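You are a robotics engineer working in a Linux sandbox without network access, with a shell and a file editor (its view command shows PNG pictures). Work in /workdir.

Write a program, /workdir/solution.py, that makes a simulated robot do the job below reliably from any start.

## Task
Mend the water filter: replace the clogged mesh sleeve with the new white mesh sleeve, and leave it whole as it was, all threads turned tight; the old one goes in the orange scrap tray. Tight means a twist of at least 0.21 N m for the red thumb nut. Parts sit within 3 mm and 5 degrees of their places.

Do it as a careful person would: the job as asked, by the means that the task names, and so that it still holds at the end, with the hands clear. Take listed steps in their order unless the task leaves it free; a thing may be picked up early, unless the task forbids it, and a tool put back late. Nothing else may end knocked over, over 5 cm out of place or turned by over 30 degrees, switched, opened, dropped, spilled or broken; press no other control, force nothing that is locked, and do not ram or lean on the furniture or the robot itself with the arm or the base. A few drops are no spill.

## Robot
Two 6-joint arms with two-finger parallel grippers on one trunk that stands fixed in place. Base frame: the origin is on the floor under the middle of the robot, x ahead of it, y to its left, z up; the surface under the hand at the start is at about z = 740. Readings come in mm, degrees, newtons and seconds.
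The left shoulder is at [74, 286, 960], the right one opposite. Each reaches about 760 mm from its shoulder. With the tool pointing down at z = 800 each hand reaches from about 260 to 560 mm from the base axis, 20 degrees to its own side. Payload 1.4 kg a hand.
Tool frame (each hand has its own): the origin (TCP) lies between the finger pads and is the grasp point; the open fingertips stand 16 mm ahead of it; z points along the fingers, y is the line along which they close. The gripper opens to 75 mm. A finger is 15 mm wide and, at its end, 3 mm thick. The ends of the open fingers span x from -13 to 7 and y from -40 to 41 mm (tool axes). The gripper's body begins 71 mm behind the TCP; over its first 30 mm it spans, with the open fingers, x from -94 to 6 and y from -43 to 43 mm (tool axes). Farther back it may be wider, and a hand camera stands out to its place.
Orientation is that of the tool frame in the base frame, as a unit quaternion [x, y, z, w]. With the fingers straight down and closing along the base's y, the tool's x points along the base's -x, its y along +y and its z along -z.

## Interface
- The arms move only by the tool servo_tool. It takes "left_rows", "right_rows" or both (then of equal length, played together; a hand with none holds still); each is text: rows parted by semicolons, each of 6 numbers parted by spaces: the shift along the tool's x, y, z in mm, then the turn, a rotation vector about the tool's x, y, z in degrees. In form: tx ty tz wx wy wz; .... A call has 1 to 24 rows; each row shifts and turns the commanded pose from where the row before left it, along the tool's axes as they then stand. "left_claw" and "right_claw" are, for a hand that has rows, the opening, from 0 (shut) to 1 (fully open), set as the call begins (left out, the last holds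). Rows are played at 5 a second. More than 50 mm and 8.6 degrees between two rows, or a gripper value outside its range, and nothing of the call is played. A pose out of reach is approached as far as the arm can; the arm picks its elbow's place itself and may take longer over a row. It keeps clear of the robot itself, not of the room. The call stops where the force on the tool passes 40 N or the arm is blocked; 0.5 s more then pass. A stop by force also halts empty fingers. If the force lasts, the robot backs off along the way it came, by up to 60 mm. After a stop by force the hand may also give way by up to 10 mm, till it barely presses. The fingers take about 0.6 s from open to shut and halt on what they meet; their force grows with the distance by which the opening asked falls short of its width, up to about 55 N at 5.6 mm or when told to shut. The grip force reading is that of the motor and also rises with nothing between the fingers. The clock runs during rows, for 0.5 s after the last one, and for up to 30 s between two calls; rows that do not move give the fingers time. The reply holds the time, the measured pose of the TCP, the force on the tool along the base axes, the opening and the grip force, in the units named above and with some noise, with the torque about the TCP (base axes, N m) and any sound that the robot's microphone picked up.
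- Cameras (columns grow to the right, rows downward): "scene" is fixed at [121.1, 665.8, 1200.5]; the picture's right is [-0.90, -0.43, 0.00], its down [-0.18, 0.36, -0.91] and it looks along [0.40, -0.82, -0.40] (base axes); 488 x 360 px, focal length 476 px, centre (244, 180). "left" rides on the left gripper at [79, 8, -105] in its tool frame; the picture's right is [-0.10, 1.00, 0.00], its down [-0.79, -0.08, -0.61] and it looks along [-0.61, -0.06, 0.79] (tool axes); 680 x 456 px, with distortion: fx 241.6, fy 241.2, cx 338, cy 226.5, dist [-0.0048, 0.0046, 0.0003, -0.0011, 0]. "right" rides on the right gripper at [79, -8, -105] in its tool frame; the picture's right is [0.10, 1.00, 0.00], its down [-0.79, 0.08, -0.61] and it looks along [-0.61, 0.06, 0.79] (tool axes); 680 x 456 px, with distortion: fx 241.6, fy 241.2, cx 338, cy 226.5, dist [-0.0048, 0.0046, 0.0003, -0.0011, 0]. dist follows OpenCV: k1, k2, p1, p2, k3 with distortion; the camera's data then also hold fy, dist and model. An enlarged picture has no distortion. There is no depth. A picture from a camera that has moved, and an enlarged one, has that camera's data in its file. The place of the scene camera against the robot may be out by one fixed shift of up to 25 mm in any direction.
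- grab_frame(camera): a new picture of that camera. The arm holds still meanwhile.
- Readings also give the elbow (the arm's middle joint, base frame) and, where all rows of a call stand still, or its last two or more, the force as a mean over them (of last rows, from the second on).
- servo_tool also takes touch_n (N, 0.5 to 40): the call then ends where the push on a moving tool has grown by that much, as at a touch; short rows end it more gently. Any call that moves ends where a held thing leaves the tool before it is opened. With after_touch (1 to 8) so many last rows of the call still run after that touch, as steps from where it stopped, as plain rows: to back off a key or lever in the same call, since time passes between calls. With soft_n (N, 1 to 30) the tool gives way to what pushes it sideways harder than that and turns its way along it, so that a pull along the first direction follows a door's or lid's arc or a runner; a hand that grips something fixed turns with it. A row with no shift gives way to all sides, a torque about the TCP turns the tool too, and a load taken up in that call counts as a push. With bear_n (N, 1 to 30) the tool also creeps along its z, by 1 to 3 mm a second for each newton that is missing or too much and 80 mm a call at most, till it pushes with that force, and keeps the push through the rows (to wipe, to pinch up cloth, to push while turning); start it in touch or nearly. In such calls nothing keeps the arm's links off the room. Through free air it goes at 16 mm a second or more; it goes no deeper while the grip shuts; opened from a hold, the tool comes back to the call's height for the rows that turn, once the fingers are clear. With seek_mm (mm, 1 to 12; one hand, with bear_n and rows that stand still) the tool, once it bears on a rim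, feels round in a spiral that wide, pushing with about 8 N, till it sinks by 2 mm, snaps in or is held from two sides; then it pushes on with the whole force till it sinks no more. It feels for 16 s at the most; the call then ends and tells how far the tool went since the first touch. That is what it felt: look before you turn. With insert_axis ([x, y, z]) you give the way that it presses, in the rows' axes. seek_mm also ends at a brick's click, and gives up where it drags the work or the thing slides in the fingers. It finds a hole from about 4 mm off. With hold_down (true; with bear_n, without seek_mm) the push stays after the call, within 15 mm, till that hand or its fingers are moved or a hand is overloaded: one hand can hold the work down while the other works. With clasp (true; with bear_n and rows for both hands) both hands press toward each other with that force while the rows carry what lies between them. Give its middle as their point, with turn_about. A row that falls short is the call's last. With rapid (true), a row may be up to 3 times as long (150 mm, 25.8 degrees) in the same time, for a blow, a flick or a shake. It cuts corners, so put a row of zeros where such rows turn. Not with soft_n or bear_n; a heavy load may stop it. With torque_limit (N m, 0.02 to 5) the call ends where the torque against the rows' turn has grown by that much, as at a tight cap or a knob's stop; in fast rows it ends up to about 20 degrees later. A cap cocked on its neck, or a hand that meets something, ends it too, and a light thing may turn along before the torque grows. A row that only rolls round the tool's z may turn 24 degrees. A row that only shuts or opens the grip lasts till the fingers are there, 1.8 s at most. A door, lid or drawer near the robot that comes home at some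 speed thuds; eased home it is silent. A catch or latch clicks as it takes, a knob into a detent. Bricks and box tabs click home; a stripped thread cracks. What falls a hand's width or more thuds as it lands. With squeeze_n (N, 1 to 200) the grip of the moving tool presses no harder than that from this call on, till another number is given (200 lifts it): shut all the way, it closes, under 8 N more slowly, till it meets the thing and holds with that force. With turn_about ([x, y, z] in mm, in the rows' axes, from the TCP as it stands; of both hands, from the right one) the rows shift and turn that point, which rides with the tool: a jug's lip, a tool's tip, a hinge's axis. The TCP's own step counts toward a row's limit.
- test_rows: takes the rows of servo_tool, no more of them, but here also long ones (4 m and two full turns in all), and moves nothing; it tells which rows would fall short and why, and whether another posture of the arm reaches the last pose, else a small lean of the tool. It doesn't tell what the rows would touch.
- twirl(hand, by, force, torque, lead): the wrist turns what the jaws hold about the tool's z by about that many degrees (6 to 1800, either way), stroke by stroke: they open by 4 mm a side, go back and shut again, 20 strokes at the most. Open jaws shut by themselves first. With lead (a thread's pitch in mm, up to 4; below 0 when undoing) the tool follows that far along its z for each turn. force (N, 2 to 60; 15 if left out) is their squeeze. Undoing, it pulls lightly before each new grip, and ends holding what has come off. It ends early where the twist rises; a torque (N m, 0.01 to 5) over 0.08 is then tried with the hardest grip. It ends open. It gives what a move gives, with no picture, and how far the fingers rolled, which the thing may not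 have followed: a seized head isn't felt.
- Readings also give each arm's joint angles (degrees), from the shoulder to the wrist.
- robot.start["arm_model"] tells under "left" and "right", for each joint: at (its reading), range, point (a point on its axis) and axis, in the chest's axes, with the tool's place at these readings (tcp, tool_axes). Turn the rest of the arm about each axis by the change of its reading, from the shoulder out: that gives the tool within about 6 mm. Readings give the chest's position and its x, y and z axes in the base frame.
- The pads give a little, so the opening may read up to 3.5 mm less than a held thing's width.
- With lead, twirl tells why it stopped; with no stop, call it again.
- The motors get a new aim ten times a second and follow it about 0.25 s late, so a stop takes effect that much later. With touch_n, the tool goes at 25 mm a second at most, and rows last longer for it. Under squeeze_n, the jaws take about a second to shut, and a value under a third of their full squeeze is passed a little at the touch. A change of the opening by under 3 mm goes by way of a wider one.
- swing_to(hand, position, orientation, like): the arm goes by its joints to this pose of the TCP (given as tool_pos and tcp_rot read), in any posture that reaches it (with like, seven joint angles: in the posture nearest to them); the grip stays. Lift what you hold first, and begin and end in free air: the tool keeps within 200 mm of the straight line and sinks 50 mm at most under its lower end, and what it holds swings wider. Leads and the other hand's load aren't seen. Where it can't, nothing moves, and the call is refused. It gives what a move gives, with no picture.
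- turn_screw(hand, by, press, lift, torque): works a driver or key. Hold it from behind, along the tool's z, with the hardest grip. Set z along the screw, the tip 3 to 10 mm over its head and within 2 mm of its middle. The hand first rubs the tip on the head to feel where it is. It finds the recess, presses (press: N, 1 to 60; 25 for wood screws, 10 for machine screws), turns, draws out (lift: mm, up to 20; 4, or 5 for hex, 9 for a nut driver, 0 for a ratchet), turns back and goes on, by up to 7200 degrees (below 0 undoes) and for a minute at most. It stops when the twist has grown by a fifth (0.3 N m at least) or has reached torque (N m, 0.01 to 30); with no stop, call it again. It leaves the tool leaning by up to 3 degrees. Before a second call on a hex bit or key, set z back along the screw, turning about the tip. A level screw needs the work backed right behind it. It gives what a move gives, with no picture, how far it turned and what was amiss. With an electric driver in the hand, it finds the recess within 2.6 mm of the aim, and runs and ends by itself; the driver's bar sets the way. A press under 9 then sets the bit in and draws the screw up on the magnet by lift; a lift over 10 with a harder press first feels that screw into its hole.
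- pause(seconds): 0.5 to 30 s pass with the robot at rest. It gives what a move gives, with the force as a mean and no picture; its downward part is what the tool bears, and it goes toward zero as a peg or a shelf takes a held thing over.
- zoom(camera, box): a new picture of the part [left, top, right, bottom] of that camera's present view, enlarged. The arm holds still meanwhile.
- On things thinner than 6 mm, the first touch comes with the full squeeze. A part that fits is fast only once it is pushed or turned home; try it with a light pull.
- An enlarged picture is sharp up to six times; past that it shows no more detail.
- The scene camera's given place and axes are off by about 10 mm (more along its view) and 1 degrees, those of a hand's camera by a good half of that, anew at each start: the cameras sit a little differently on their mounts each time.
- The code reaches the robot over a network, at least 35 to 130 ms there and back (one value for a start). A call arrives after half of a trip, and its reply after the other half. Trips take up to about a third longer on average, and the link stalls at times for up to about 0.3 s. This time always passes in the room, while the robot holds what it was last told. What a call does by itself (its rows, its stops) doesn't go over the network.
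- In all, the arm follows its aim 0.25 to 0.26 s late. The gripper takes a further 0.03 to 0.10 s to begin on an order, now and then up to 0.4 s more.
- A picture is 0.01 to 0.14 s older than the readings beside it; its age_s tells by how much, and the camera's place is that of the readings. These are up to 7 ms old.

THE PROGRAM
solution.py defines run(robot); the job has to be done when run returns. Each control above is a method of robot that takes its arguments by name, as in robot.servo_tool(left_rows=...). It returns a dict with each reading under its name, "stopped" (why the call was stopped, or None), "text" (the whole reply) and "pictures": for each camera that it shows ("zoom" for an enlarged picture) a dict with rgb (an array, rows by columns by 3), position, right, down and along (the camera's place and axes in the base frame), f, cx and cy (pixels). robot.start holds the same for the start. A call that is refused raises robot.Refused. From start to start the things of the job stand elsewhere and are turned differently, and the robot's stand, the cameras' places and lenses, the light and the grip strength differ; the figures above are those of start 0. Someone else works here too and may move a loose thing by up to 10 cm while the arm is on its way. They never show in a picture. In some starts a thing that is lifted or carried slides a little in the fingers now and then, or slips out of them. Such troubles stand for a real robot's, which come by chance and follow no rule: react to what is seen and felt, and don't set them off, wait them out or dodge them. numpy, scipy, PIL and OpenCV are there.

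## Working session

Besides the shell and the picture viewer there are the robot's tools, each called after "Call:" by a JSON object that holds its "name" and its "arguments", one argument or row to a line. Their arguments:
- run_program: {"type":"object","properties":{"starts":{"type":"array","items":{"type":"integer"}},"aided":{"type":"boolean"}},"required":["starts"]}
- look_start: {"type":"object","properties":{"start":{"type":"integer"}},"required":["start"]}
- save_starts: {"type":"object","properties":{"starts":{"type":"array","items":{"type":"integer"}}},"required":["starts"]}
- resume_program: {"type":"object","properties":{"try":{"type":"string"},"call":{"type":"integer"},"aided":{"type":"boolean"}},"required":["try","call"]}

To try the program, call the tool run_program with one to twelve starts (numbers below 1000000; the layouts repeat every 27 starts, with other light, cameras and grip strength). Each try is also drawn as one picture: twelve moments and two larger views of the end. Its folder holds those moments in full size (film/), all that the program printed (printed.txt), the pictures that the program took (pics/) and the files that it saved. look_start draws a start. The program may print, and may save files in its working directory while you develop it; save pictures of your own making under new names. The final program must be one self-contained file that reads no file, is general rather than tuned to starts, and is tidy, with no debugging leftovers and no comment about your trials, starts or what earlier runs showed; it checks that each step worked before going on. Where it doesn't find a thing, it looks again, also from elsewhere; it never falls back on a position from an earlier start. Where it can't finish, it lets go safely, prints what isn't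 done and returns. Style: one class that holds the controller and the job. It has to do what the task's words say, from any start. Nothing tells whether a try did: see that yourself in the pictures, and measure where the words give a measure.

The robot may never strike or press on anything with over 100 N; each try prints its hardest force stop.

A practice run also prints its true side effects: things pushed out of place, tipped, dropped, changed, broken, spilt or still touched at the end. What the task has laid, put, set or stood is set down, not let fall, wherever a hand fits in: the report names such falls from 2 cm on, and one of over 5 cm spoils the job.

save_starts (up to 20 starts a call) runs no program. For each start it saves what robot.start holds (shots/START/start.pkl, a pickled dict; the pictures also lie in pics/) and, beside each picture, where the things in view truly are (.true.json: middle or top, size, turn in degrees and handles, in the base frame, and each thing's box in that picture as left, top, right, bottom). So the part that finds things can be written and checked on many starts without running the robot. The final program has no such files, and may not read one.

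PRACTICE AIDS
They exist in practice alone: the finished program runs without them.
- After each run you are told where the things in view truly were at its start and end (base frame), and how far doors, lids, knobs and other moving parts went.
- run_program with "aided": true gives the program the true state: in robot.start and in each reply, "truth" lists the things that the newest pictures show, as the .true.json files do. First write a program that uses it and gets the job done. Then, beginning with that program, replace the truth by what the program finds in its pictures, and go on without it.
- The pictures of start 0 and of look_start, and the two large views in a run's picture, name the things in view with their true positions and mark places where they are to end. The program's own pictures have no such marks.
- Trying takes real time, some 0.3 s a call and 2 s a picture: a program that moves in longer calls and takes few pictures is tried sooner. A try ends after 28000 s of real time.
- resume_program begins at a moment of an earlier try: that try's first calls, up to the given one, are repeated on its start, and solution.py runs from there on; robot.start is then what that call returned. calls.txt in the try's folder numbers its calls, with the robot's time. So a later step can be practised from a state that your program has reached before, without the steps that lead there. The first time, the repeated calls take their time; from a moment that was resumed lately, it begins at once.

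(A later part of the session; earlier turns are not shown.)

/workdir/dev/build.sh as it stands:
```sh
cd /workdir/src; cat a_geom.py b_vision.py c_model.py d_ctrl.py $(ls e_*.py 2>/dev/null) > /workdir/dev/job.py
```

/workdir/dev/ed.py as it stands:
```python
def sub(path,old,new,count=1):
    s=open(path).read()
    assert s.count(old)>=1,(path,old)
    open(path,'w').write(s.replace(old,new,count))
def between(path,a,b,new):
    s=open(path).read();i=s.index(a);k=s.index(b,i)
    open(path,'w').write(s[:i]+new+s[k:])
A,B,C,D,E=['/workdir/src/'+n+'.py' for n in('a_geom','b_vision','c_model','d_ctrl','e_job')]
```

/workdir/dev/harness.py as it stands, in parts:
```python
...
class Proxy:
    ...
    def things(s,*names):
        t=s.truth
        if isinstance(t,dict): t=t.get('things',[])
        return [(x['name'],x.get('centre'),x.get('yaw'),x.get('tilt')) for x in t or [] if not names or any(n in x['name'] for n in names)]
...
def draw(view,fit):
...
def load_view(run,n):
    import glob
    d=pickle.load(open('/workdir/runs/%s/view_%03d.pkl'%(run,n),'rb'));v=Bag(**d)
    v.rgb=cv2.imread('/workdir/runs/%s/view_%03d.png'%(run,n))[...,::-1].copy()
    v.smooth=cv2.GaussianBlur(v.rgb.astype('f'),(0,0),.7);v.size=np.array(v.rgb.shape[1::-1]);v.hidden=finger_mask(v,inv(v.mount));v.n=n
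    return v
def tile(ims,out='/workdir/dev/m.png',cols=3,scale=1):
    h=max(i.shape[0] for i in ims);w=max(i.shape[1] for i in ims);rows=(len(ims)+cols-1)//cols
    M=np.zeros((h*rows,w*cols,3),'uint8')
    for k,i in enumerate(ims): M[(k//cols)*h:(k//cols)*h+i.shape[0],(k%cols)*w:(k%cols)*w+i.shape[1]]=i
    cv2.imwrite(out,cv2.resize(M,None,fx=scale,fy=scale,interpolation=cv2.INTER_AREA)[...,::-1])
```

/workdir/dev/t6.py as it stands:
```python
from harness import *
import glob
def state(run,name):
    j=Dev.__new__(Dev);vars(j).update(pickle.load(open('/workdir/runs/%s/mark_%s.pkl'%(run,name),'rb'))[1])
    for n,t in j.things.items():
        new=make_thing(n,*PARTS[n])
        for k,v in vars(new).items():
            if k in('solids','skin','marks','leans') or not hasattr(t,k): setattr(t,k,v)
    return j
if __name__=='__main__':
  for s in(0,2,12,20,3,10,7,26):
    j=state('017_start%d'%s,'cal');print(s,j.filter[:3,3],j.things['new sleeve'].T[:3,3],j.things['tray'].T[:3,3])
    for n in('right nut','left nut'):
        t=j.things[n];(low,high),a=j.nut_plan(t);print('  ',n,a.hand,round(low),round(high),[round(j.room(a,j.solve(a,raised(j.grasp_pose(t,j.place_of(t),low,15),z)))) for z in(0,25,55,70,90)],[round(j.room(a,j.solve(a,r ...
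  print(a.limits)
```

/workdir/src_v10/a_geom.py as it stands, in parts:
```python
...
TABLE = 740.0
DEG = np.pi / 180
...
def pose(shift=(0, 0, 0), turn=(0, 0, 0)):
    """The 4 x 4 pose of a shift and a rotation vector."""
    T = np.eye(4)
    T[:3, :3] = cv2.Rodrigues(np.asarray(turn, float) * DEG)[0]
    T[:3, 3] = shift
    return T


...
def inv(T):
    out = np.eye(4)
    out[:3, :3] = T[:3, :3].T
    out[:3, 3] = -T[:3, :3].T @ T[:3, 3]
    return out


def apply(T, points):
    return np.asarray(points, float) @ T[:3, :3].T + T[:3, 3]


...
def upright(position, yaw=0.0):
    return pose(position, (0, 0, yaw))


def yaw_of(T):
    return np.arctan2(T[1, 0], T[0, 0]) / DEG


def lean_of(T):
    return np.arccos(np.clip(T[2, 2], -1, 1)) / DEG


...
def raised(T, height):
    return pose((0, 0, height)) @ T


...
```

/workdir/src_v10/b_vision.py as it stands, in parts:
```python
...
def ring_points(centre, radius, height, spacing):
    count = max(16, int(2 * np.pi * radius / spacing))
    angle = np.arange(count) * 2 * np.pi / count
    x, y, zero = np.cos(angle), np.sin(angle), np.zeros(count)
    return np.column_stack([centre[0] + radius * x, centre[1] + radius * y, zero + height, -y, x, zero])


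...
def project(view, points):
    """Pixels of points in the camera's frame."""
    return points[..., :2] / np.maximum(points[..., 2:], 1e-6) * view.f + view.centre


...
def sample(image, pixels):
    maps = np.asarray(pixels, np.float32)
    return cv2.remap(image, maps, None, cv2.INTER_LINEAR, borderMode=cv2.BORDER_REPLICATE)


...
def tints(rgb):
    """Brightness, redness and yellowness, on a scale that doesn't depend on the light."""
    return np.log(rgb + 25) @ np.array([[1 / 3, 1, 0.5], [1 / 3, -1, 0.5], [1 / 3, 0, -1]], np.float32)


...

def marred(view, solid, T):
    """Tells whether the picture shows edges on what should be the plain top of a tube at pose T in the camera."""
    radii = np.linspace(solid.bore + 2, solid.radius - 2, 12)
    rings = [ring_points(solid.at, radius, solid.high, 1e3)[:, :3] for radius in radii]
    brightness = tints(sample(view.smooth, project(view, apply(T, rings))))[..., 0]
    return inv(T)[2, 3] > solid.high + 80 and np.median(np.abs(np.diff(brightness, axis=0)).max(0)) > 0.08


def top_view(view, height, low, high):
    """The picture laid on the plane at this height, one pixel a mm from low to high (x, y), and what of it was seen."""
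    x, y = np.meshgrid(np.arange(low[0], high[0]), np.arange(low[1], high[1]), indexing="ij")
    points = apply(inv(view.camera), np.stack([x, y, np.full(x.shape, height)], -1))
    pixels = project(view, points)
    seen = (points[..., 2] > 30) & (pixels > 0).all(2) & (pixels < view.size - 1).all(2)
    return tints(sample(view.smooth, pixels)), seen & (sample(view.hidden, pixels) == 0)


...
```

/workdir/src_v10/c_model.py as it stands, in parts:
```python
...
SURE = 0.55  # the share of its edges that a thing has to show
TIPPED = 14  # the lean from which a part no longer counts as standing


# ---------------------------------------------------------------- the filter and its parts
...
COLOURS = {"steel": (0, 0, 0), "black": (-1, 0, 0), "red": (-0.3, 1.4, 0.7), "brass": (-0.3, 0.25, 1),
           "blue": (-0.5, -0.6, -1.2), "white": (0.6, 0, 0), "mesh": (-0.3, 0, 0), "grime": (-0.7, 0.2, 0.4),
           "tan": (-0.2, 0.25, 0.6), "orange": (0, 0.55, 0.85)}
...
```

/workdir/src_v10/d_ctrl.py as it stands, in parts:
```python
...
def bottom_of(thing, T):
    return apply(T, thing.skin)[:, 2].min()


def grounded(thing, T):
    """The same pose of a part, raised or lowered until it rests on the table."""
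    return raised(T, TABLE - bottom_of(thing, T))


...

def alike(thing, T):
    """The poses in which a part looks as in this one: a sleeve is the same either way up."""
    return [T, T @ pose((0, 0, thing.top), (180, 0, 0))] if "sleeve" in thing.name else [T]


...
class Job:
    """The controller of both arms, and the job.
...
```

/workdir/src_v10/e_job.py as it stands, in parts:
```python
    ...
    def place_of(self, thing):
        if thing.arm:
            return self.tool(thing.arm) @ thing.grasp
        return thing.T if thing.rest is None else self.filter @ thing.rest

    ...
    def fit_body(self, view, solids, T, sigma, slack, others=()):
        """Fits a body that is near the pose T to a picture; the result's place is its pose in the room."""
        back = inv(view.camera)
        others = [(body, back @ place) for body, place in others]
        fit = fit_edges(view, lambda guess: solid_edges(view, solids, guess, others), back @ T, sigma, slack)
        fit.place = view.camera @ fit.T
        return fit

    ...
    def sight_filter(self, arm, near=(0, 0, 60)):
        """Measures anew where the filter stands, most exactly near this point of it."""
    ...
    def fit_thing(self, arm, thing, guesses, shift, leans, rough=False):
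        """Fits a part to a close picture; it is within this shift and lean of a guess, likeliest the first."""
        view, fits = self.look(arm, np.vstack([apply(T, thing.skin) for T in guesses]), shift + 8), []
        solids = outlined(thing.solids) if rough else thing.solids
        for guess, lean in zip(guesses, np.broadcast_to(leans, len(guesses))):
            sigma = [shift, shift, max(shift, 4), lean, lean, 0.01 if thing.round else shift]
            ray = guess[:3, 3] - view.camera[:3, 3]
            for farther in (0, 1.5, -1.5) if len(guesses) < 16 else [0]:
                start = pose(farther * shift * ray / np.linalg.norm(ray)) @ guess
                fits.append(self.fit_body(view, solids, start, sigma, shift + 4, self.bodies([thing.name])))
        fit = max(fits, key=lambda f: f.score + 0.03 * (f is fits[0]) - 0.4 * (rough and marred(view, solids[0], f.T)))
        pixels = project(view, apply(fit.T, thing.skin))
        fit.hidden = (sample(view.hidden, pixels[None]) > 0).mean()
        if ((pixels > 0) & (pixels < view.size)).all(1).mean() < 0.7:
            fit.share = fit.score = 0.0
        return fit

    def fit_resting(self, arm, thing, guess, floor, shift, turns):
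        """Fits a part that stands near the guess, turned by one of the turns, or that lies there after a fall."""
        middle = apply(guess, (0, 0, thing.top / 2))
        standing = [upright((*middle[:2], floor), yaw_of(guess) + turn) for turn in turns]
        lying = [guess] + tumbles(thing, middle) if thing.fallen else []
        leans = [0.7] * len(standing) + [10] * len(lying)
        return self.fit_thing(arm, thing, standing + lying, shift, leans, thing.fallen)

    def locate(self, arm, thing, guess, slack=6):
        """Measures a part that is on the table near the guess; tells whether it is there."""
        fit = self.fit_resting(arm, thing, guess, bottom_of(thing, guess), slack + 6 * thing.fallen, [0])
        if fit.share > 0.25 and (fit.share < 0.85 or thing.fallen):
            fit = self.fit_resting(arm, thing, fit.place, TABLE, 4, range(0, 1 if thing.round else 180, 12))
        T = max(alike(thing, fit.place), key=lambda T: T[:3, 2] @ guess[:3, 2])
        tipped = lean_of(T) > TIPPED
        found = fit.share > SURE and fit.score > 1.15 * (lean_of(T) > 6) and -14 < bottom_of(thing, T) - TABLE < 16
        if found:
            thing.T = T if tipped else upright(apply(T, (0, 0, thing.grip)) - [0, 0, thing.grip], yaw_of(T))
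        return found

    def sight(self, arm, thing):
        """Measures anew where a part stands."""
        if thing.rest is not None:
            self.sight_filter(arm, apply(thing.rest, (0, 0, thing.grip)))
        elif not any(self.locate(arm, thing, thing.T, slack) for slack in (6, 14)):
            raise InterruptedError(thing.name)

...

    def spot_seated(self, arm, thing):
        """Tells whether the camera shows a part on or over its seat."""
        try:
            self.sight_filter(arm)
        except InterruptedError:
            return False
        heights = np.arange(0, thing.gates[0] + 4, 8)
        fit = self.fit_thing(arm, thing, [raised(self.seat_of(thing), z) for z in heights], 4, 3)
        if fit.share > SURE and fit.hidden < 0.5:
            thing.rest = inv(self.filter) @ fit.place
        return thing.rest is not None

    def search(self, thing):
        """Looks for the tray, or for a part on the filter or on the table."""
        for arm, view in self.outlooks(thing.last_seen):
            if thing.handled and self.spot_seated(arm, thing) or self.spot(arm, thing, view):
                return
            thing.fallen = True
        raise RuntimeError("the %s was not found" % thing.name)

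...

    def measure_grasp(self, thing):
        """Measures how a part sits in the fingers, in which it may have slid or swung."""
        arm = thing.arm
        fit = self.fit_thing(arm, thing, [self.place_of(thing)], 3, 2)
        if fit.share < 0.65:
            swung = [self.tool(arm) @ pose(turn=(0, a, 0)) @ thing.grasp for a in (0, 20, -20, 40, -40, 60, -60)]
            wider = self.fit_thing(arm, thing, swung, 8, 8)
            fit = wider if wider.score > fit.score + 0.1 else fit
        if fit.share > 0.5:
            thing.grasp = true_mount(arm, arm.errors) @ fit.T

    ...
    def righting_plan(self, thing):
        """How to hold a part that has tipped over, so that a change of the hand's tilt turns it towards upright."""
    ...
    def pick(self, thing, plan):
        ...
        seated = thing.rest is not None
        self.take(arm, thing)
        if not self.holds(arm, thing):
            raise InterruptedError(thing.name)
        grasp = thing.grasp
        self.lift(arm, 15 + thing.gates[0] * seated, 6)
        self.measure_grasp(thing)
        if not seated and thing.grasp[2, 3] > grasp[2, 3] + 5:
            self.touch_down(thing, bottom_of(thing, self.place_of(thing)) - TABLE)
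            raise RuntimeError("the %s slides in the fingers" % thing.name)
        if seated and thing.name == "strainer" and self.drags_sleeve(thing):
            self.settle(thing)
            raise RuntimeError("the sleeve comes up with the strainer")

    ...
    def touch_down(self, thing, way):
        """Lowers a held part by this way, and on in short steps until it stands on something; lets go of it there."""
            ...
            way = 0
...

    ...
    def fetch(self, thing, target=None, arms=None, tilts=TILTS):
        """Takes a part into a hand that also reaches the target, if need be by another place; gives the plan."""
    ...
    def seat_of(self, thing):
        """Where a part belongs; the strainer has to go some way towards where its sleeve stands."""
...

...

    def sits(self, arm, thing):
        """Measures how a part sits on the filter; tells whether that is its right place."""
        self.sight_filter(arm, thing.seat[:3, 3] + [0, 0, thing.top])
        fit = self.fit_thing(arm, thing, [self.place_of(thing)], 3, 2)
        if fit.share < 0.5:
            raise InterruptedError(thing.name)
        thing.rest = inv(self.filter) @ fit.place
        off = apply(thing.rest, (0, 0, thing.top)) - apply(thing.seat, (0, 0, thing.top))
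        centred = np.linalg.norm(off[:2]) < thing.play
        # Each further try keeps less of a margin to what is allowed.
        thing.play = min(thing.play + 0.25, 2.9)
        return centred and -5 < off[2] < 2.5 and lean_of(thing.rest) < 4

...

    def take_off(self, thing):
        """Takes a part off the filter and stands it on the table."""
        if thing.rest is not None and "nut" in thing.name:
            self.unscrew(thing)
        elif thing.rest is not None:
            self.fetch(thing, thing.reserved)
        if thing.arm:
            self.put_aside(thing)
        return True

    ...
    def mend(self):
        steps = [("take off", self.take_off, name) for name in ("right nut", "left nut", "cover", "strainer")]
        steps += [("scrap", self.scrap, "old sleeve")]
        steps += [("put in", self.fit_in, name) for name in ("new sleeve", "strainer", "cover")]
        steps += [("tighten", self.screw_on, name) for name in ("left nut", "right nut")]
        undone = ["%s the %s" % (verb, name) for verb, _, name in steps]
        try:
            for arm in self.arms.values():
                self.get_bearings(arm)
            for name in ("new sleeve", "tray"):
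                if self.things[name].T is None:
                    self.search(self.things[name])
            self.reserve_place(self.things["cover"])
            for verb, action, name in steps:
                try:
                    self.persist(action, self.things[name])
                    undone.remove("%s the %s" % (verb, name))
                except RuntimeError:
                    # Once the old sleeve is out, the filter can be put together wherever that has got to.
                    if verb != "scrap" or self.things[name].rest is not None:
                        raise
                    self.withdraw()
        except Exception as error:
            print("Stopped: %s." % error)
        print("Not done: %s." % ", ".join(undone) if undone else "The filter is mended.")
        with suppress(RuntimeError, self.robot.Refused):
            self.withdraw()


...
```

View /workdir/dev/m.png

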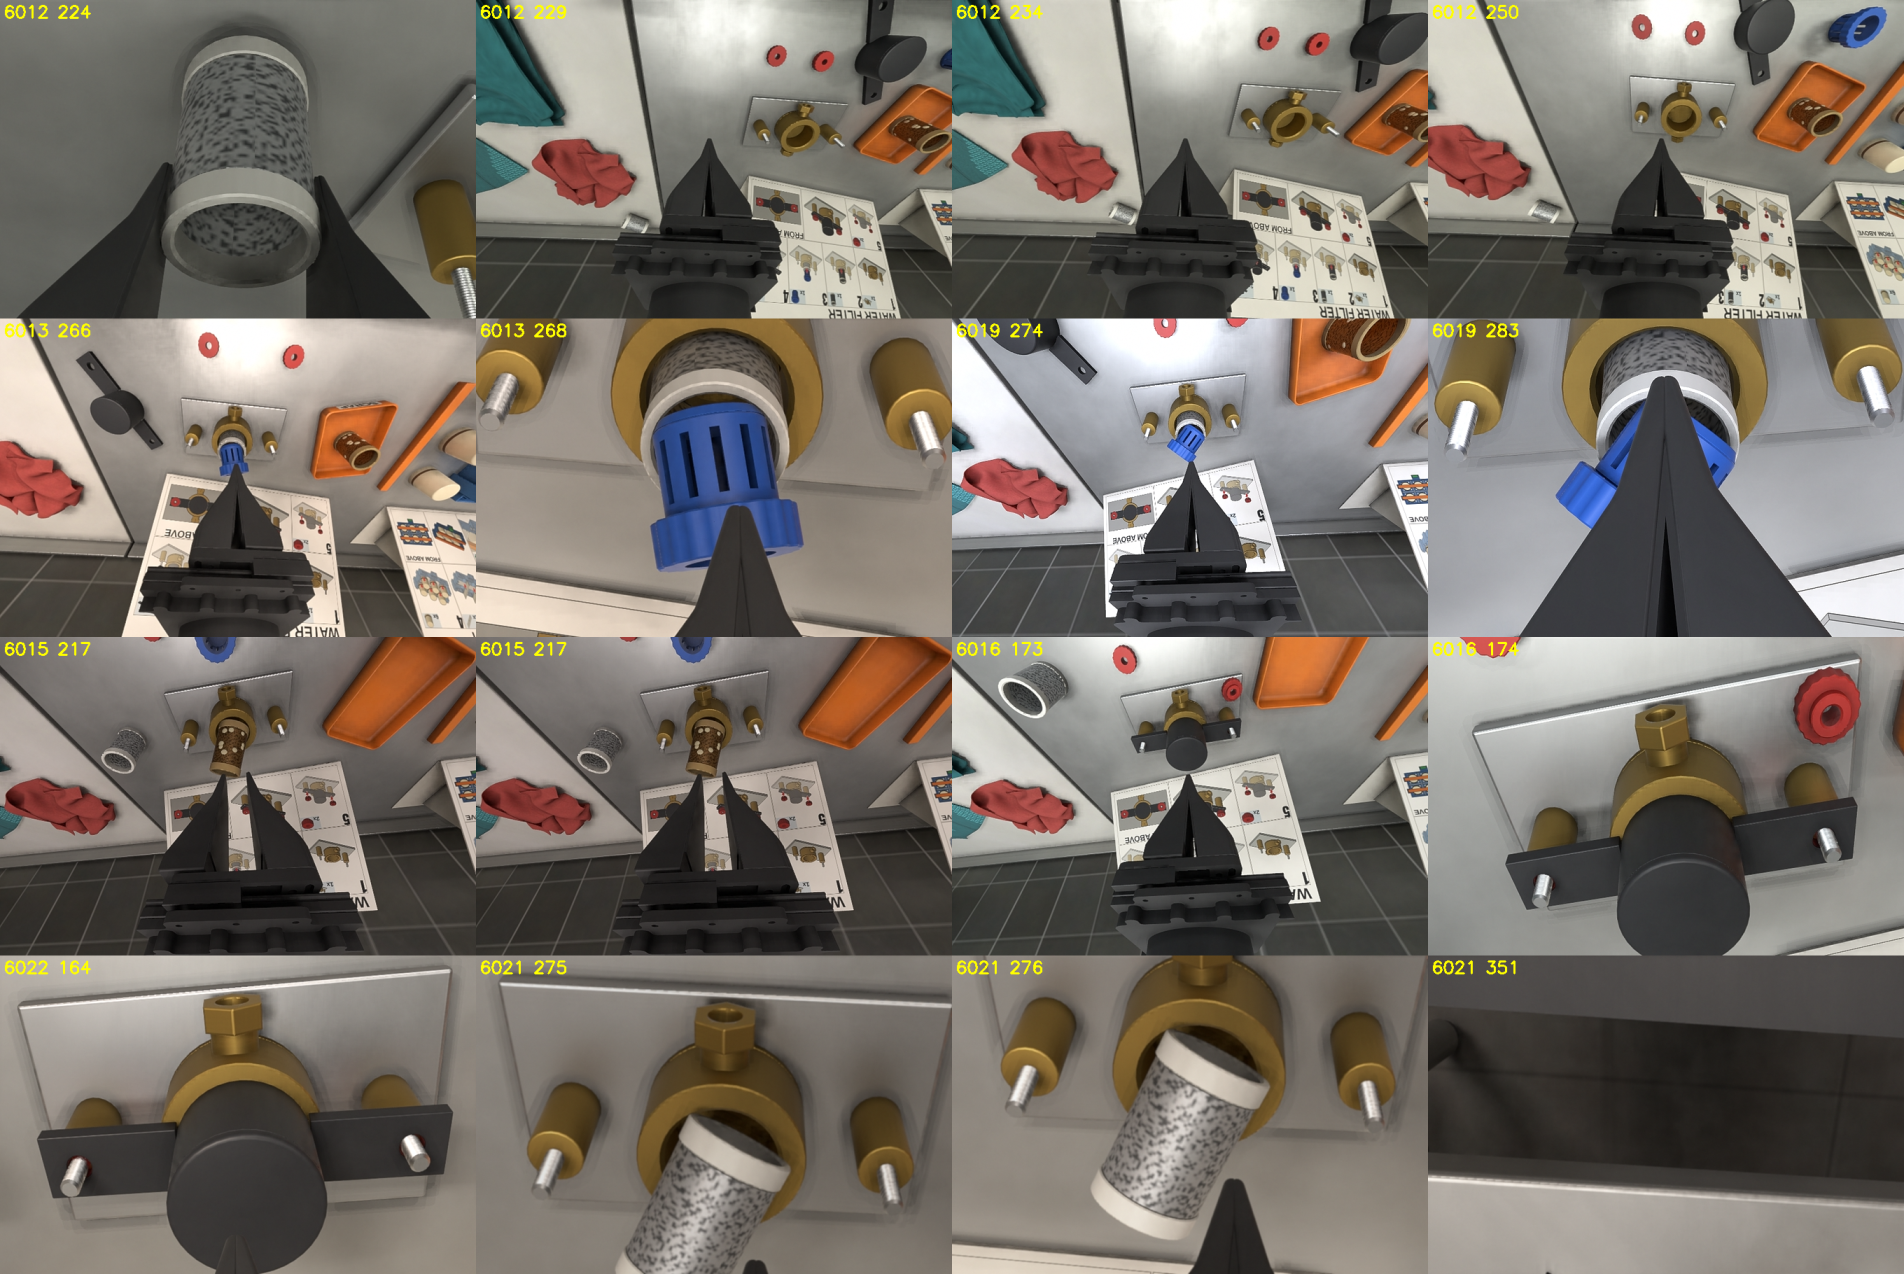

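```bash
cd /workdir/dev; export OMP_NUM_THREADS=1; cat > t43.py <<'E'
from t6 import *
import re,sys
def chroma(view,solids,T,skin):
    px=project(view,apply(T,0.75*skin+0.25*skin.mean(0)))
    ok=sample(view.hidden,px[None])[0]==0
    return np.median(tints(sample(view.smooth,px[None]))[0][ok],0)
for run in sorted(glob.glob('/workdir/runs/039_*')+glob.glob('/workdir/runs/040_*'))[int(sys.argv[1])::2]:
    run=run.split('/')[-1];first=False;k=0
    for l in open('/workdir/runs/%s/printed.txt'%run):
        if 'not where' in l or 'ERROR' in l: first=True
        m=re.match(r'#(\d+) +seen ([a-z ]+) \[(.*?)\] lean (\S+) head (\S+)',l)
        if m and first and k<5:
            first=False;k+=1;n=int(m[1]);name=m[2];c=np.array(m[3].split(),float)
            marks=sorted((int(f.split('lost')[1][:-4]) for f in glob.glob('/workdir/runs/%s/mark_lost*'%run)))
            j=state(run,'lost%d'%max(q for q in marks if q<n));v=load_view(run,n);j.filter=v.filter;j.look=lambda *a,**k:v;t=j.things[name];t.arm=t.T=t.rest=None;t.fallen=True
            j.fit_body=lambda *a:Job.fit_body(j,*a)
            G=upright(c,float(m[5]))@pose(turn=(0,float(m[4]),0))@pose((0,0,-t.top/2))
            gs=[G] if t.round or float(m[4])>10 else [G@pose(turn=(0,0,a)) for a in range(0,180,12)]
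            f=j.fit_thing(None,t,gs,4,5,True)
            print(run[-4:],n,'%-10s'%name,c,'lean',m[4],'%.2f %.2f'%(f.share,f.score),'hid %.2f'%f.hidden,chroma(v,t.solids,f.T,t.skin),flush=True)
E
(python3 t43.py 0 > d0.txt & python3 t43.py 1 > d1.txt; wait); sort -k3,4 -k1,1 d0.txt d1.txt
```

```text
6023 413 cover      [ 308. -198.  772.] lean 89 0.77 1.52 hid 0.00 [ 4.42 -0.02 -0.05]
6017 458 cover      [272. -82. 777.] lean 91 0.71 1.45 hid 0.00 [ 4.38 -0.03 -0.04]
6006 231 cover      [293.  82. 767.] lean 0 1.00 2.00 hid 0.00 [4.65 0.02 0.03]
6002 185 cover      [317. -33. 767.] lean 0 0.98 1.91 hid 0.00 [4.19 0.05 0.04]
6016 268 cover      [507. 121. 767.] lean 0 0.79 1.42 hid 0.00 [ 4.17 -0.   -0.02]
6022 232 cover      [514.  77. 770.] lean 0 0.85 1.49 hid 0.04 [4.18 0.04 0.05]
6002 153 left nut   [255. 106. 746.] lean 0 0.84 1.55 hid 0.00 [4.82 0.75 0.41]
6006 175 left nut   [402. 214. 746.] lean 0 0.93 1.73 hid 0.00 [4.72 0.87 0.52]
6010 156 left nut   [227. 203. 748.] lean 177 0.93 1.66 hid 0.00 [4.63 0.74 0.38]
6010 173 left nut   [227. 206. 744.] lean 0 0.86 1.66 hid 0.00 [4.34 0.67 0.34]
6010 212 left nut   [269. 183. 755.] lean 180 0.86 1.66 hid 0.00 [4.22 0.7  0.37]
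6010 224 left nut   [266. 180. 741.] lean 0 0.84 1.58 hid 0.00 [4.57 0.71 0.37]
6010 238 left nut   [269. 183. 754.] lean 179 0.91 1.80 hid 0.00 [4.28 0.78 0.41]
6016 158 left nut   [442. 144. 754.] lean 178 0.86 1.75 hid 0.00 [4.75 0.83 0.47]
6018 371 left nut   [307.   1. 748.] lean 0 0.85 1.53 hid 0.00 [4.65 0.65 0.36]
6022 148 left nut   [334.  99. 745.] lean 0 0.94 1.76 hid 0.00 [4.89 0.77 0.45]
6000 102 new sleeve [248. 140. 760.] lean 90 0.89 1.62 hid 0.00 [ 5.01  0.   -0.01]
6000 67 new sleeve [252.  -9. 769.] lean 90 0.97 1.62 hid 0.00 [ 4.98 -0.01 -0.02]
6004 107 new sleeve [233.  46. 766.] lean 90 1.00 1.68 hid 0.00 [ 4.75 -0.03 -0.04]
6004 132 new sleeve [236.  42. 762.] lean 88 0.89 1.49 hid 0.00 [ 4.84 -0.04 -0.07]
6004 68 new sleeve [234.  45. 764.] lean 90 1.00 1.73 hid 0.00 [ 4.85 -0.04 -0.06]
6004 87 new sleeve [235.  46. 764.] lean 89 0.98 1.61 hid 0.00 [ 4.79 -0.04 -0.06]
6008 114 new sleeve [233. -18. 777.] lean 0 1.00 1.91 hid 0.00 [4.29 0.01 0.03]
6008 66 new sleeve [226. -16. 764.] lean 90 0.96 1.58 hid 0.00 [ 4.95 -0.03 -0.04]
6008 97 new sleeve [274. -71. 775.] lean 0 1.00 1.95 hid 0.00 [ 4.72 -0.03 -0.03]
6021 351 new sleeve [227. -77. 774.] lean 72 0.67 0.96 hid 0.00 [4.27 0.04 0.07]
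6021 380 new sleeve [ 230. -133.  774.] lean 73 0.50 0.72 hid 0.00 [4.27 0.07 0.11]
6021 409 new sleeve [227. -87. 773.] lean 73 0.66 0.94 hid 0.00 [4.2  0.04 0.07]
6021 438 new sleeve [228. -87. 774.] lean 73 0.66 0.94 hid 0.00 [4.21 0.04 0.07]
6021 453 new sleeve [229. -89. 771.] lean 73 0.66 0.95 hid 0.00 [4.17 0.04 0.07]
6015 235 old sleeve [541. -82. 765.] lean 75 0.57 1.15 hid 0.56 [4.47 0.24 0.44]
6015 288 old sleeve [ 528. -124.  758.] lean 86 0.57 1.14 hid 0.00 [4.25 0.27 0.5 ]
6015 356 old sleeve [ 536. -132.  753.] lean 87 0.42 0.94 hid 0.00 [4.28 0.27 0.51]
6015 424 old sleeve [ 538. -129.  756.] lean 87 0.34 0.77 hid 0.00 [4.29 0.27 0.51]
6015 496 old sleeve [ 536. -131.  753.] lean 87 0.57 1.13 hid 0.00 [4.27 0.27 0.51]
6000 208 right nut  [ 252. -106.  748.] lean 0 0.93 1.65 hid 0.00 [4.63 0.75 0.39]
6001 127 right nut  [322.  -8. 746.] lean 0 0.94 1.80 hid 0.00 [4.39 0.82 0.42]
6001 158 right nut  [259.  12. 749.] lean 177 0.96 1.71 hid 0.00 [4.37 0.73 0.36]
6001 96 right nut  [ 267. -161.  748.] lean 0 0.93 1.68 hid 0.00 [4.56 0.75 0.39]
6004 243 right nut  [ 249. -145.  753.] lean 44 0.93 1.78 hid 0.00 [4.48 0.91 0.49]
6005 128 right nut  [ 342. -191.  747.] lean 0 0.93 1.71 hid 0.00 [4.7  0.84 0.47]
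6005 159 right nut  [ 318. -170.  748.] lean 0 0.88 1.62 hid 0.00 [4.71 0.83 0.46]
6005 96 right nut  [ 286. -194.  741.] lean 0 0.84 1.58 hid 0.00 [4.66 0.7  0.37]
6008 199 right nut  [313.  87. 740.] lean 0 0.94 1.82 hid 0.00 [4.5  0.85 0.46]
6009 102 right nut  [ 359. -353.  754.] lean 89 0.97 1.70 hid 0.00 [4.61 0.91 0.53]
6014 592 right nut  [ 518. -291.  749.] lean 179 0.87 1.67 hid 0.00 [4.74 0.97 0.57]
6014 616 right nut  [ 519. -295.  745.] lean 177 0.91 1.55 hid 0.00 [4.62 0.93 0.55]
6018 490 right nut  [ 244. -144.  748.] lean 179 0.76 1.55 hid 0.00 [4.69 0.68 0.34]
6019 96 right nut  [313.  44. 748.] lean 0 0.95 1.80 hid 0.00 [4.74 0.87 0.48]
6020 435 right nut  [273. -82. 758.] lean 93 0.93 1.67 hid 0.00 [4.41 0.86 0.47]
6023 97 right nut  [ 397. -215.  749.] lean 179 0.76 1.56 hid 0.00 [4.84 0.71 0.35]
6007 232 strainer   [ 354. -260.  762.] lean 81 0.81 1.59 hid 0.00 [ 4.56 -0.37 -0.71]
6007 239 strainer   [ 356. -259.  760.] lean 80 0.83 1.55 hid 0.00 [ 4.7  -0.38 -0.72]
6007 246 strainer   [ 355. -259.  760.] lean 80 0.84 1.58 hid 0.00 [ 4.66 -0.38 -0.72]
6007 253 strainer   [ 355. -259.  760.] lean 80 0.81 1.53 hid 0.00 [ 4.73 -0.38 -0.73]
6011 198 strainer   [ 253. -146.  763.] lean 79 0.92 1.70 hid 0.00 [ 4.47 -0.36 -0.71]
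6011 218 strainer   [ 253. -145.  763.] lean 79 0.89 1.64 hid 0.00 [ 4.44 -0.36 -0.7 ]
6011 238 strainer   [ 252. -146.  763.] lean 79 0.81 1.59 hid 0.00 [ 4.46 -0.37 -0.71]
6011 258 strainer   [ 253. -146.  763.] lean 79 0.92 1.70 hid 0.00 [ 4.43 -0.37 -0.7 ]
6011 278 strainer   [ 252. -146.  763.] lean 79 0.87 1.65 hid 0.00 [ 4.46 -0.38 -0.7 ]
6014 223 strainer   [ 306. -114.  761.] lean 80 0.87 1.69 hid 0.00 [ 4.66 -0.38 -0.68]
6017 253 strainer   [ 337. -112.  761.] lean 80 0.91 1.74 hid 0.00 [ 4.62 -0.39 -0.72]
6020 203 strainer   [ 437. -167.  760.] lean 0 0.70 1.38 hid 0.00 [ 4.56 -0.31 -0.63]
6023 214 strainer   [ 362. -205.  760.] lean 180 0.81 1.60 hid 0.27 [ 4.68 -0.42 -0.78]
6003 196 strainer   [257. 126. 759.] lean 179 0.71 1.50 hid 0.00 [ 4.83 -0.3  -0.63]
6003 228 strainer   [258. 128. 759.] lean 180 0.78 1.58 hid 0.00 [ 4.66 -0.27 -0.61]
6003 244 strainer   [259. 128. 759.] lean 180 0.76 1.54 hid 0.00 [ 4.63 -0.27 -0.61]
6003 212 strainer   [260. 127. 759.] lean 180 0.77 1.58 hid 0.00 [ 4.66 -0.27 -0.61]
6003 260 strainer   [260. 127. 759.] lean 180 0.76 1.54 hid 0.00 [ 4.56 -0.27 -0.6 ]
6007 200 strainer   [261. -54. 761.] lean 179 0.83 1.68 hid 0.00 [ 4.8  -0.4  -0.74]
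6019 306 strainer   [341. 277. 766.] lean 174 0.58 1.32 hid 0.00 [4.28 0.43 0.64]
6013 449 strainer   [372. 242. 774.] lean 178 0.70 1.30 hid 0.00 [4.14 0.45 0.69]
6013 270 strainer   [375. 240. 762.] lean 179 0.71 1.33 hid 0.00 [4.31 0.48 0.75]
6013 381 strainer   [409. 273. 762.] lean 82 0.88 1.75 hid 0.00 [4.25 0.34 0.58]
6013 315 strainer   [429. -37. 762.] lean 79 0.62 1.27 hid 0.00 [ 4.84 -0.12 -0.37]
```

```bash
cd /workdir; export OMP_NUM_THREADS=1; PYTHONPATH=dev python3 - <<'E'
from ed import *
def cut(path,a,b,new):
    s=open(path).read();i=s.index(a);k=s.index(b,i);open(path,'w').write(s[:i]+new+s[k:])
cut(B,'def marred(','def top_view(','''def belied(view, thing, T):
    """Tells whether a part at pose T in the camera would have the wrong colour, or edges on its plain top."""
    top = thing.solids[0]
    hue, radii = np.array(COLOURS[top.colour]) * [0, 1, 1], np.linspace(top.bore + 2, top.radius - 2, 12)
    body, face = (tints(sample(view.smooth, project(view, apply(T, points)))) for points in (
        [0.75 * thing.skin + [0, 0, thing.top / 8]], [ring_points(top.at, r, top.high, 1e3)[:, :3] for r in radii]))
    uneven = np.median(np.abs(np.diff(face[..., 0], axis=0)).max(0)) > 0.08
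    return np.median(body @ hue) < hue @ hue / 4 or uneven and inv(T)[2, 3] > top.high + 80


''')
cut(D,'def grounded(','def alike(','''def floor_under(thing, T):
    """The height at which a part in this pose rests: that of the table, unless it is caught on the filter."""
    return TABLE if bottom_of(thing, T) < TABLE + 25 else bottom_of(thing, T)


def grounded(thing, T, floor=TABLE):
    """The same pose of a part, raised or lowered until it rests on this floor."""
    return raised(T, floor - bottom_of(thing, T))


def tumbles(thing, T):
    """The poses in which a part may have come to lie at the place of this one."""
    floor, middle = floor_under(thing, T), np.array([0, 0, thing.top / 2])
    return [grounded(thing, upright(apply(T, middle), yaw) @ pose(turn=(0, lean, 0)) @ pose(-middle), floor)
            for lean in (thing.leans if floor == TABLE else COCKED)
            for yaw in np.linspace(0, 360, int(1 + 17 * np.sin(lean * DEG)), False)]


''')
sub(C,'''TIPPED = 14  # the lean from which a part no longer counts as standing
''','''TIPPED = 14  # the lean from which a part no longer counts as standing
COCKED = (25, 45, 70)  # leans at which a falling part may be caught on the filter
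''')
sub(E,'''        fit = max(fits, key=lambda f: f.score + 0.03 * (f is fits[0]) - 0.4 * (rough and marred(view, solids[0], f.T)))
''','''                fits[-1].score -= rough and belied(view, thing, fits[-1].T)
        fit = max(fits, key=lambda fit: fit.score + 0.03 * (fit is fits[0]))
''')
sub(E,'tumbles(thing, middle)','tumbles(thing, guess)')
cut(E,'    def locate(','    def sight(','''    def locate(self, arm, thing, guess, slack=6):
        """Measures a loose part that is near the guess; tells whether it is there."""
        floor = floor_under(thing, guess)
        fit = self.fit_resting(arm, thing, guess, bottom_of(thing, guess), slack + 6 * thing.fallen, [0])
        if fit.share > 0.25 and (fit.share < 0.85 or thing.fallen):
            fit = self.fit_resting(arm, thing, fit.place, floor, 4, range(0, 1 if thing.round else 180, 12))
        T = max(alike(thing, fit.place), key=lambda T: T[:3, 2] @ guess[:3, 2])
        # Of so many ways to lie, one matches almost anything a little.
        least = 0 if lean_of(T) < 6 else 1.3 if thing.T is None else 1.15
        found = fit.share > SURE and fit.score > max(least, thing.fallen) and -14 < bottom_of(thing, T) - floor < 16
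        if found and lean_of(T) > TIPPED:
            thing.T = T
        elif found:
            thing.T = upright(apply(T, (0, 0, thing.grip)) - [0, 0, thing.grip], yaw_of(T))
        return found

''')
cut(E,'    def spot_seated(','    def search(','''    def spot_seated(self, arm, thing):
        """Tells whether the camera shows a part on its seat, or caught above it."""
        with suppress(InterruptedError):
            self.sight_filter(arm)
        seat = self.seat_of(thing)
        fit = self.fit_thing(arm, thing, [raised(seat, z) for z in np.arange(0, thing.gates[0] + 4, 8)], 5, 3)
        if fit.share > SURE and fit.hidden < 0.5 and lean_of(fit.place) < TIPPED:
            thing.rest = inv(self.filter) @ fit.place
            self.measure_rest(arm, thing)
            return True
        return thing.fallen and self.locate(arm, thing, raised(seat, thing.gates[0] - 12), 10)

''')
cut(E,'    def sits(','        off = apply(thing.rest','''    def sits(self, arm, thing):
        """Tells whether the camera shows a part at its right place on the filter."""
        self.measure_rest(arm, thing)
''')
sub(E,'''    def measure_grasp(self''','''    def measure_rest(self, arm, thing):
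        """Measures how a part sits on the filter."""
        self.sight_filter(arm, thing.seat[:3, 3] + [0, 0, thing.top])
        fit = self.fit_thing(arm, thing, [self.place_of(thing)], 3, 2)
        if fit.share < 0.5:
            raise InterruptedError(thing.name)
        thing.rest = inv(self.filter) @ fit.place

    def measure_grasp(self''')
sub(E,'self.touch_down(thing, bottom_of(thing, self.place_of(thing)) - TABLE)','self.touch_down(thing, bottom_of(thing, self.place_of(thing)) - floor_under(thing, planned))')
sub(E,'''    def take_off(self, thing):''','''    def on_filter(self, thing):
        return thing.rest is not None or thing.T is not None and floor_under(thing, thing.T) > TABLE

    def take_off(self, thing):''')
sub(E,'''        elif thing.rest is not None:
            self.fetch(thing, thing.reserved)''','''        elif self.on_filter(thing):
            self.fetch(thing, thing.reserved)''')
sub(E,'verb != "scrap" or self.things[name].rest is not None','verb != "scrap" or self.on_filter(self.things[name])')
E
bash dev/build.sh; awk 'length>120' src/*.py; cd dev; cat > t44.py <<'E'
from t6 import *
ims=[]
def test(s,n,name):
    run='040_start%d'%s
    marks=sorted((int(f.split('lost')[1][:-4]) for f in glob.glob('/workdir/runs/%s/mark_lost*'%run)))
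    j=state(run,'lost%d'%max(q for q in marks if q<n));v=load_view(run,n);j.filter=v.filter;j.look=lambda *a,**k:v;t=j.things[name];t.arm=t.T=t.rest=None;t.fallen=True
    j.fit_body=lambda *a:Job.fit_body(j,*a);best=[]
    def ft(*a):
        f=Job.fit_thing(j,*a);best.append(f);return f
    j.fit_thing=ft;t0=time.time()
    try: ok=j.spot_seated(None,t)
    except InterruptedError as e: ok='int %s'%e
    f=best[-1];P=j.place_of(t)
    print(s,n,name,ok,'rest' if t.rest is not None else '','%.2f %.2f'%(f.share,f.score),'lean %.0f head %.0f bottom %.0f'%(lean_of(f.place),np.arctan2(f.place[1,2],f.place[0,2])/DEG,bottom_of(t,f.place)-TABLE),'%.1fs'%(time.time()-t0),end=' ')
    if P is not None and lean_of(P)>TIPPED: p=j.righting_plan(t);print(p and (p.merit,p.arm.hand,p.tilt,p.yaws),end='')
    print();ims.append(draw(v,f))
for a in((6013,268,'strainer'),(6019,276,'strainer'),(6019,289,'strainer'),(6015,219,'old sleeve'),(6016,175,'cover'),(6022,165,'cover'),(6021,276,'new sleeve'),(6012,231,'new sleeve'),(6012,236,'new sleeve'),(6017,388,'strainer'),(6018,238,'new sleeve'),(6017,93,'right nut')): test(*a)
tile(ims,cols=4,scale=.7)
E
python3 t44.py; awk '$1>=345&&$1<=400 || $1>=470&&$1<=495' ../runs/040_start6014/fits.txt | sort -k1,1n -k3,3r | awk '!s[$1]++' | cut -c1-100
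```

```text
6013 268 strainer True  0.84 1.68 lean 51 head 18 bottom 73 5.7s (np.float64(-2.442346840723441), 'right', np.float64(9.25), [np.float64(18.45526516706201)])
6019 276 strainer True  0.81 1.56 lean 60 head -47 bottom 76 5.8s (np.float64(-3.265591508733311), 'left', np.float64(9.25), [np.float64(-47.34182724714766)])
6019 289 strainer True  0.80 1.66 lean 60 head -48 bottom 77 5.4s (np.float64(-3.228849528006399), 'left', np.float64(9.25), [np.float64(-47.586554311319325)])
6015 219 old sleeve True  0.78 1.46 lean 37 head -28 bottom 38 4.6s (np.float64(-1.3536671503771756), 'right', np.float64(0.0), [np.float64(152.2611907777137)])
6016 175 cover True rest 1.00 1.89 lean 0 head 168 bottom 56 1.2s 
6022 165 cover True rest 1.00 1.93 lean 0 head 61 bottom 56 1.4s 
6021 276 new sleeve True  0.87 1.51 lean 69 head -24 bottom 45 4.4s (np.float64(-1.0245488584772835), 'left', np.float64(37.0), [np.float64(335.72558953200166)])
6012 231 new sleeve False  0.48 0.68 lean 20 head 49 bottom 45 4.5s 
6012 236 new sleeve False  0.52 0.78 lean 73 head 48 bottom 34 4.6s 
6017 388 strainer False  0.59 0.17 lean 89 head -134 bottom 74 1.4s 
6018 238 new sleeve True rest 1.00 1.97 lean 1 head 21 bottom 16 1.0s 
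6017 93 right nut True rest 0.91 1.68 lean 1 head -91 bottom 69 0.6s 
346 cover* 0.98 lean 0.7 d [ 2.8 -0.2 -3.5] at [494.3  50.5 883.5] yaw -3.0
347 filter 0.94 lean 0.1 d [ 0.2  0.1 -0.3] at [496.8  51.1 740.3] yaw -1.8
350 cover* 0.99 lean 0.6 d [ 0. -0. -0.] at [496.6  51.8 847.3] yaw -1.6
351 filter 0.94 lean 0.2 d [0.3 0.9 0.3] at [497.3  52.2 740.7] yaw -1.9
353 cover* 0.41 lean 0.4 d [-0.3  0.1  0.2] at [496.7  51.6 833.8] yaw -1.1
354 cover* 0.45 lean 0.4 d [-0.2  0.1  0.1] at [496.8  51.6 833.7] yaw -1.0
355 filter 0.92 lean 0.2 d [ 0.2 -0.  -0.3] at [497.1  52.  740.4] yaw -1.9
359 cover* 0.44 lean 0.4 d [-0.3  0.1  0.2] at [496.6  52.3 828. ] yaw -1.5
360 cover* 0.46 lean 0.5 d [-0.2  0.1  0.1] at [496.8  52.3 827.8] yaw -1.3
361 filter 0.90 lean 0.2 d [ 0.  -0.5  0.2] at [496.8  51.4 740.5] yaw -1.9
365 cover* 0.42 lean 0.5 d [-0.3  0.   0.2] at [496.3  52.7 833.6] yaw -1.3
366 cover* 0.45 lean 0.6 d [-0.2  0.1  0.1] at [496.5  52.7 833.4] yaw -1.1
367 filter 0.89 lean 0.2 d [ 0.4 -0.1  0.5] at [496.9  51.4 741. ] yaw -2.0
370 cover* 0.42 lean 0.5 d [-0.3  0.1  0.2] at [495.9  52.1 828.9] yaw -1.8
371 cover* 0.43 lean 0.5 d [-0.1  0.1  0.1] at [496.   52.2 828.7] yaw -1.5
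372 filter 0.89 lean 0.2 d [-0.4 -0.9 -0.7] at [496.3  50.6 740.3] yaw -1.9
376 cover* 0.41 lean 0.6 d [-0.3  0.   0.2] at [495.5  51.  829.7] yaw -1.4
377 cover* 0.45 lean 0.7 d [-0.2  0.1  0.1] at [495.6  51.1 829.6] yaw -1.1
378 filter 0.90 lean 0.2 d [0.6 0.2 0. ] at [496.7  51.1 740.4] yaw -2.0
382 cover* 0.42 lean 0.7 d [-0.3  0.1  0.2] at [496.7  51.4 836.9] yaw -1.4
383 cover* 0.46 lean 0.8 d [-0.1  0.1  0.1] at [496.8  51.4 836.8] yaw -1.4
384 filter 0.91 lean 0.1 d [0.8 0.9 0.5] at [497.2  52.  740.9] yaw -1.8
389 cover* 0.40 lean 0.6 d [-0.4  0.   0.3] at [495.1  53.1 825.3] yaw -1.3
390 cover* 0.45 lean 0.7 d [-0.2  0.1  0.2] at [495.2  53.2 825.2] yaw -1.2
391 filter 0.88 lean 0.1 d [-0.5 -0.9 -0.5] at [496.5  51.1 740.4] yaw -1.9
395 cover* 0.41 lean 0.6 d [-0.4  0.1  0.3] at [494.1  51.6 827.1] yaw -1.3
396 cover* 0.46 lean 0.7 d [-0.2  0.1  0.1] at [494.3  51.7 826.9] yaw -1.2
397 filter 0.88 lean 0.2 d [ 0.5 -0.3  0.2] at [496.9  51.  740.6] yaw -2.1
471 cover 1.00 lean 0.3 d [ 3.6 -2.2 -8.8] at [343.8  43.5 740.9] yaw -6.3
473 cover 1.00 lean 0.2 d [ 4.2 -1.8 -8.4] at [343.9  43.8 740.8] yaw -6.3
477 cover* 0.99 lean 0.4 d [ 1.9 -1.6 -2.7] at [342.2  44.7 755.6] yaw -6.3
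481 cover* 1.00 lean 0.6 d [ 0.   0.1 -0. ] at [494.6  51.7 884.7] yaw -1.9
482 filter 0.94 lean 0.2 d [ 0.2 -0.6  0.1] at [496.7  50.8 740.5] yaw -1.8
485 cover* 1.00 lean 0.6 d [ 2.6 -1.  -3.4] at [496.8  51.2 848.2] yaw -1.7
486 filter 0.93 lean 0.1 d [-0.1  0.2 -0.3] at [496.9  51.2 740.2] yaw -1.7
488 cover* 0.97 lean 0.9 d [ 2.6 -1.  -3.5] at [495.9  51.9 830. ] yaw -1.7
489 filter 0.93 lean 0.1 d [-0.2 -0.6  0.3] at [496.5  50.6 740.5] yaw -1.8
494 cover* 0.98 lean 0.5 d [ 0.1 -0.  -0. ] at [496.2  49.8 826.4] yaw -2.0
495 filter 0.91 lean 0.2 d [-0.2 -0.3 -0.3] at [496.3  50.5 740.2] yaw -1.8
```

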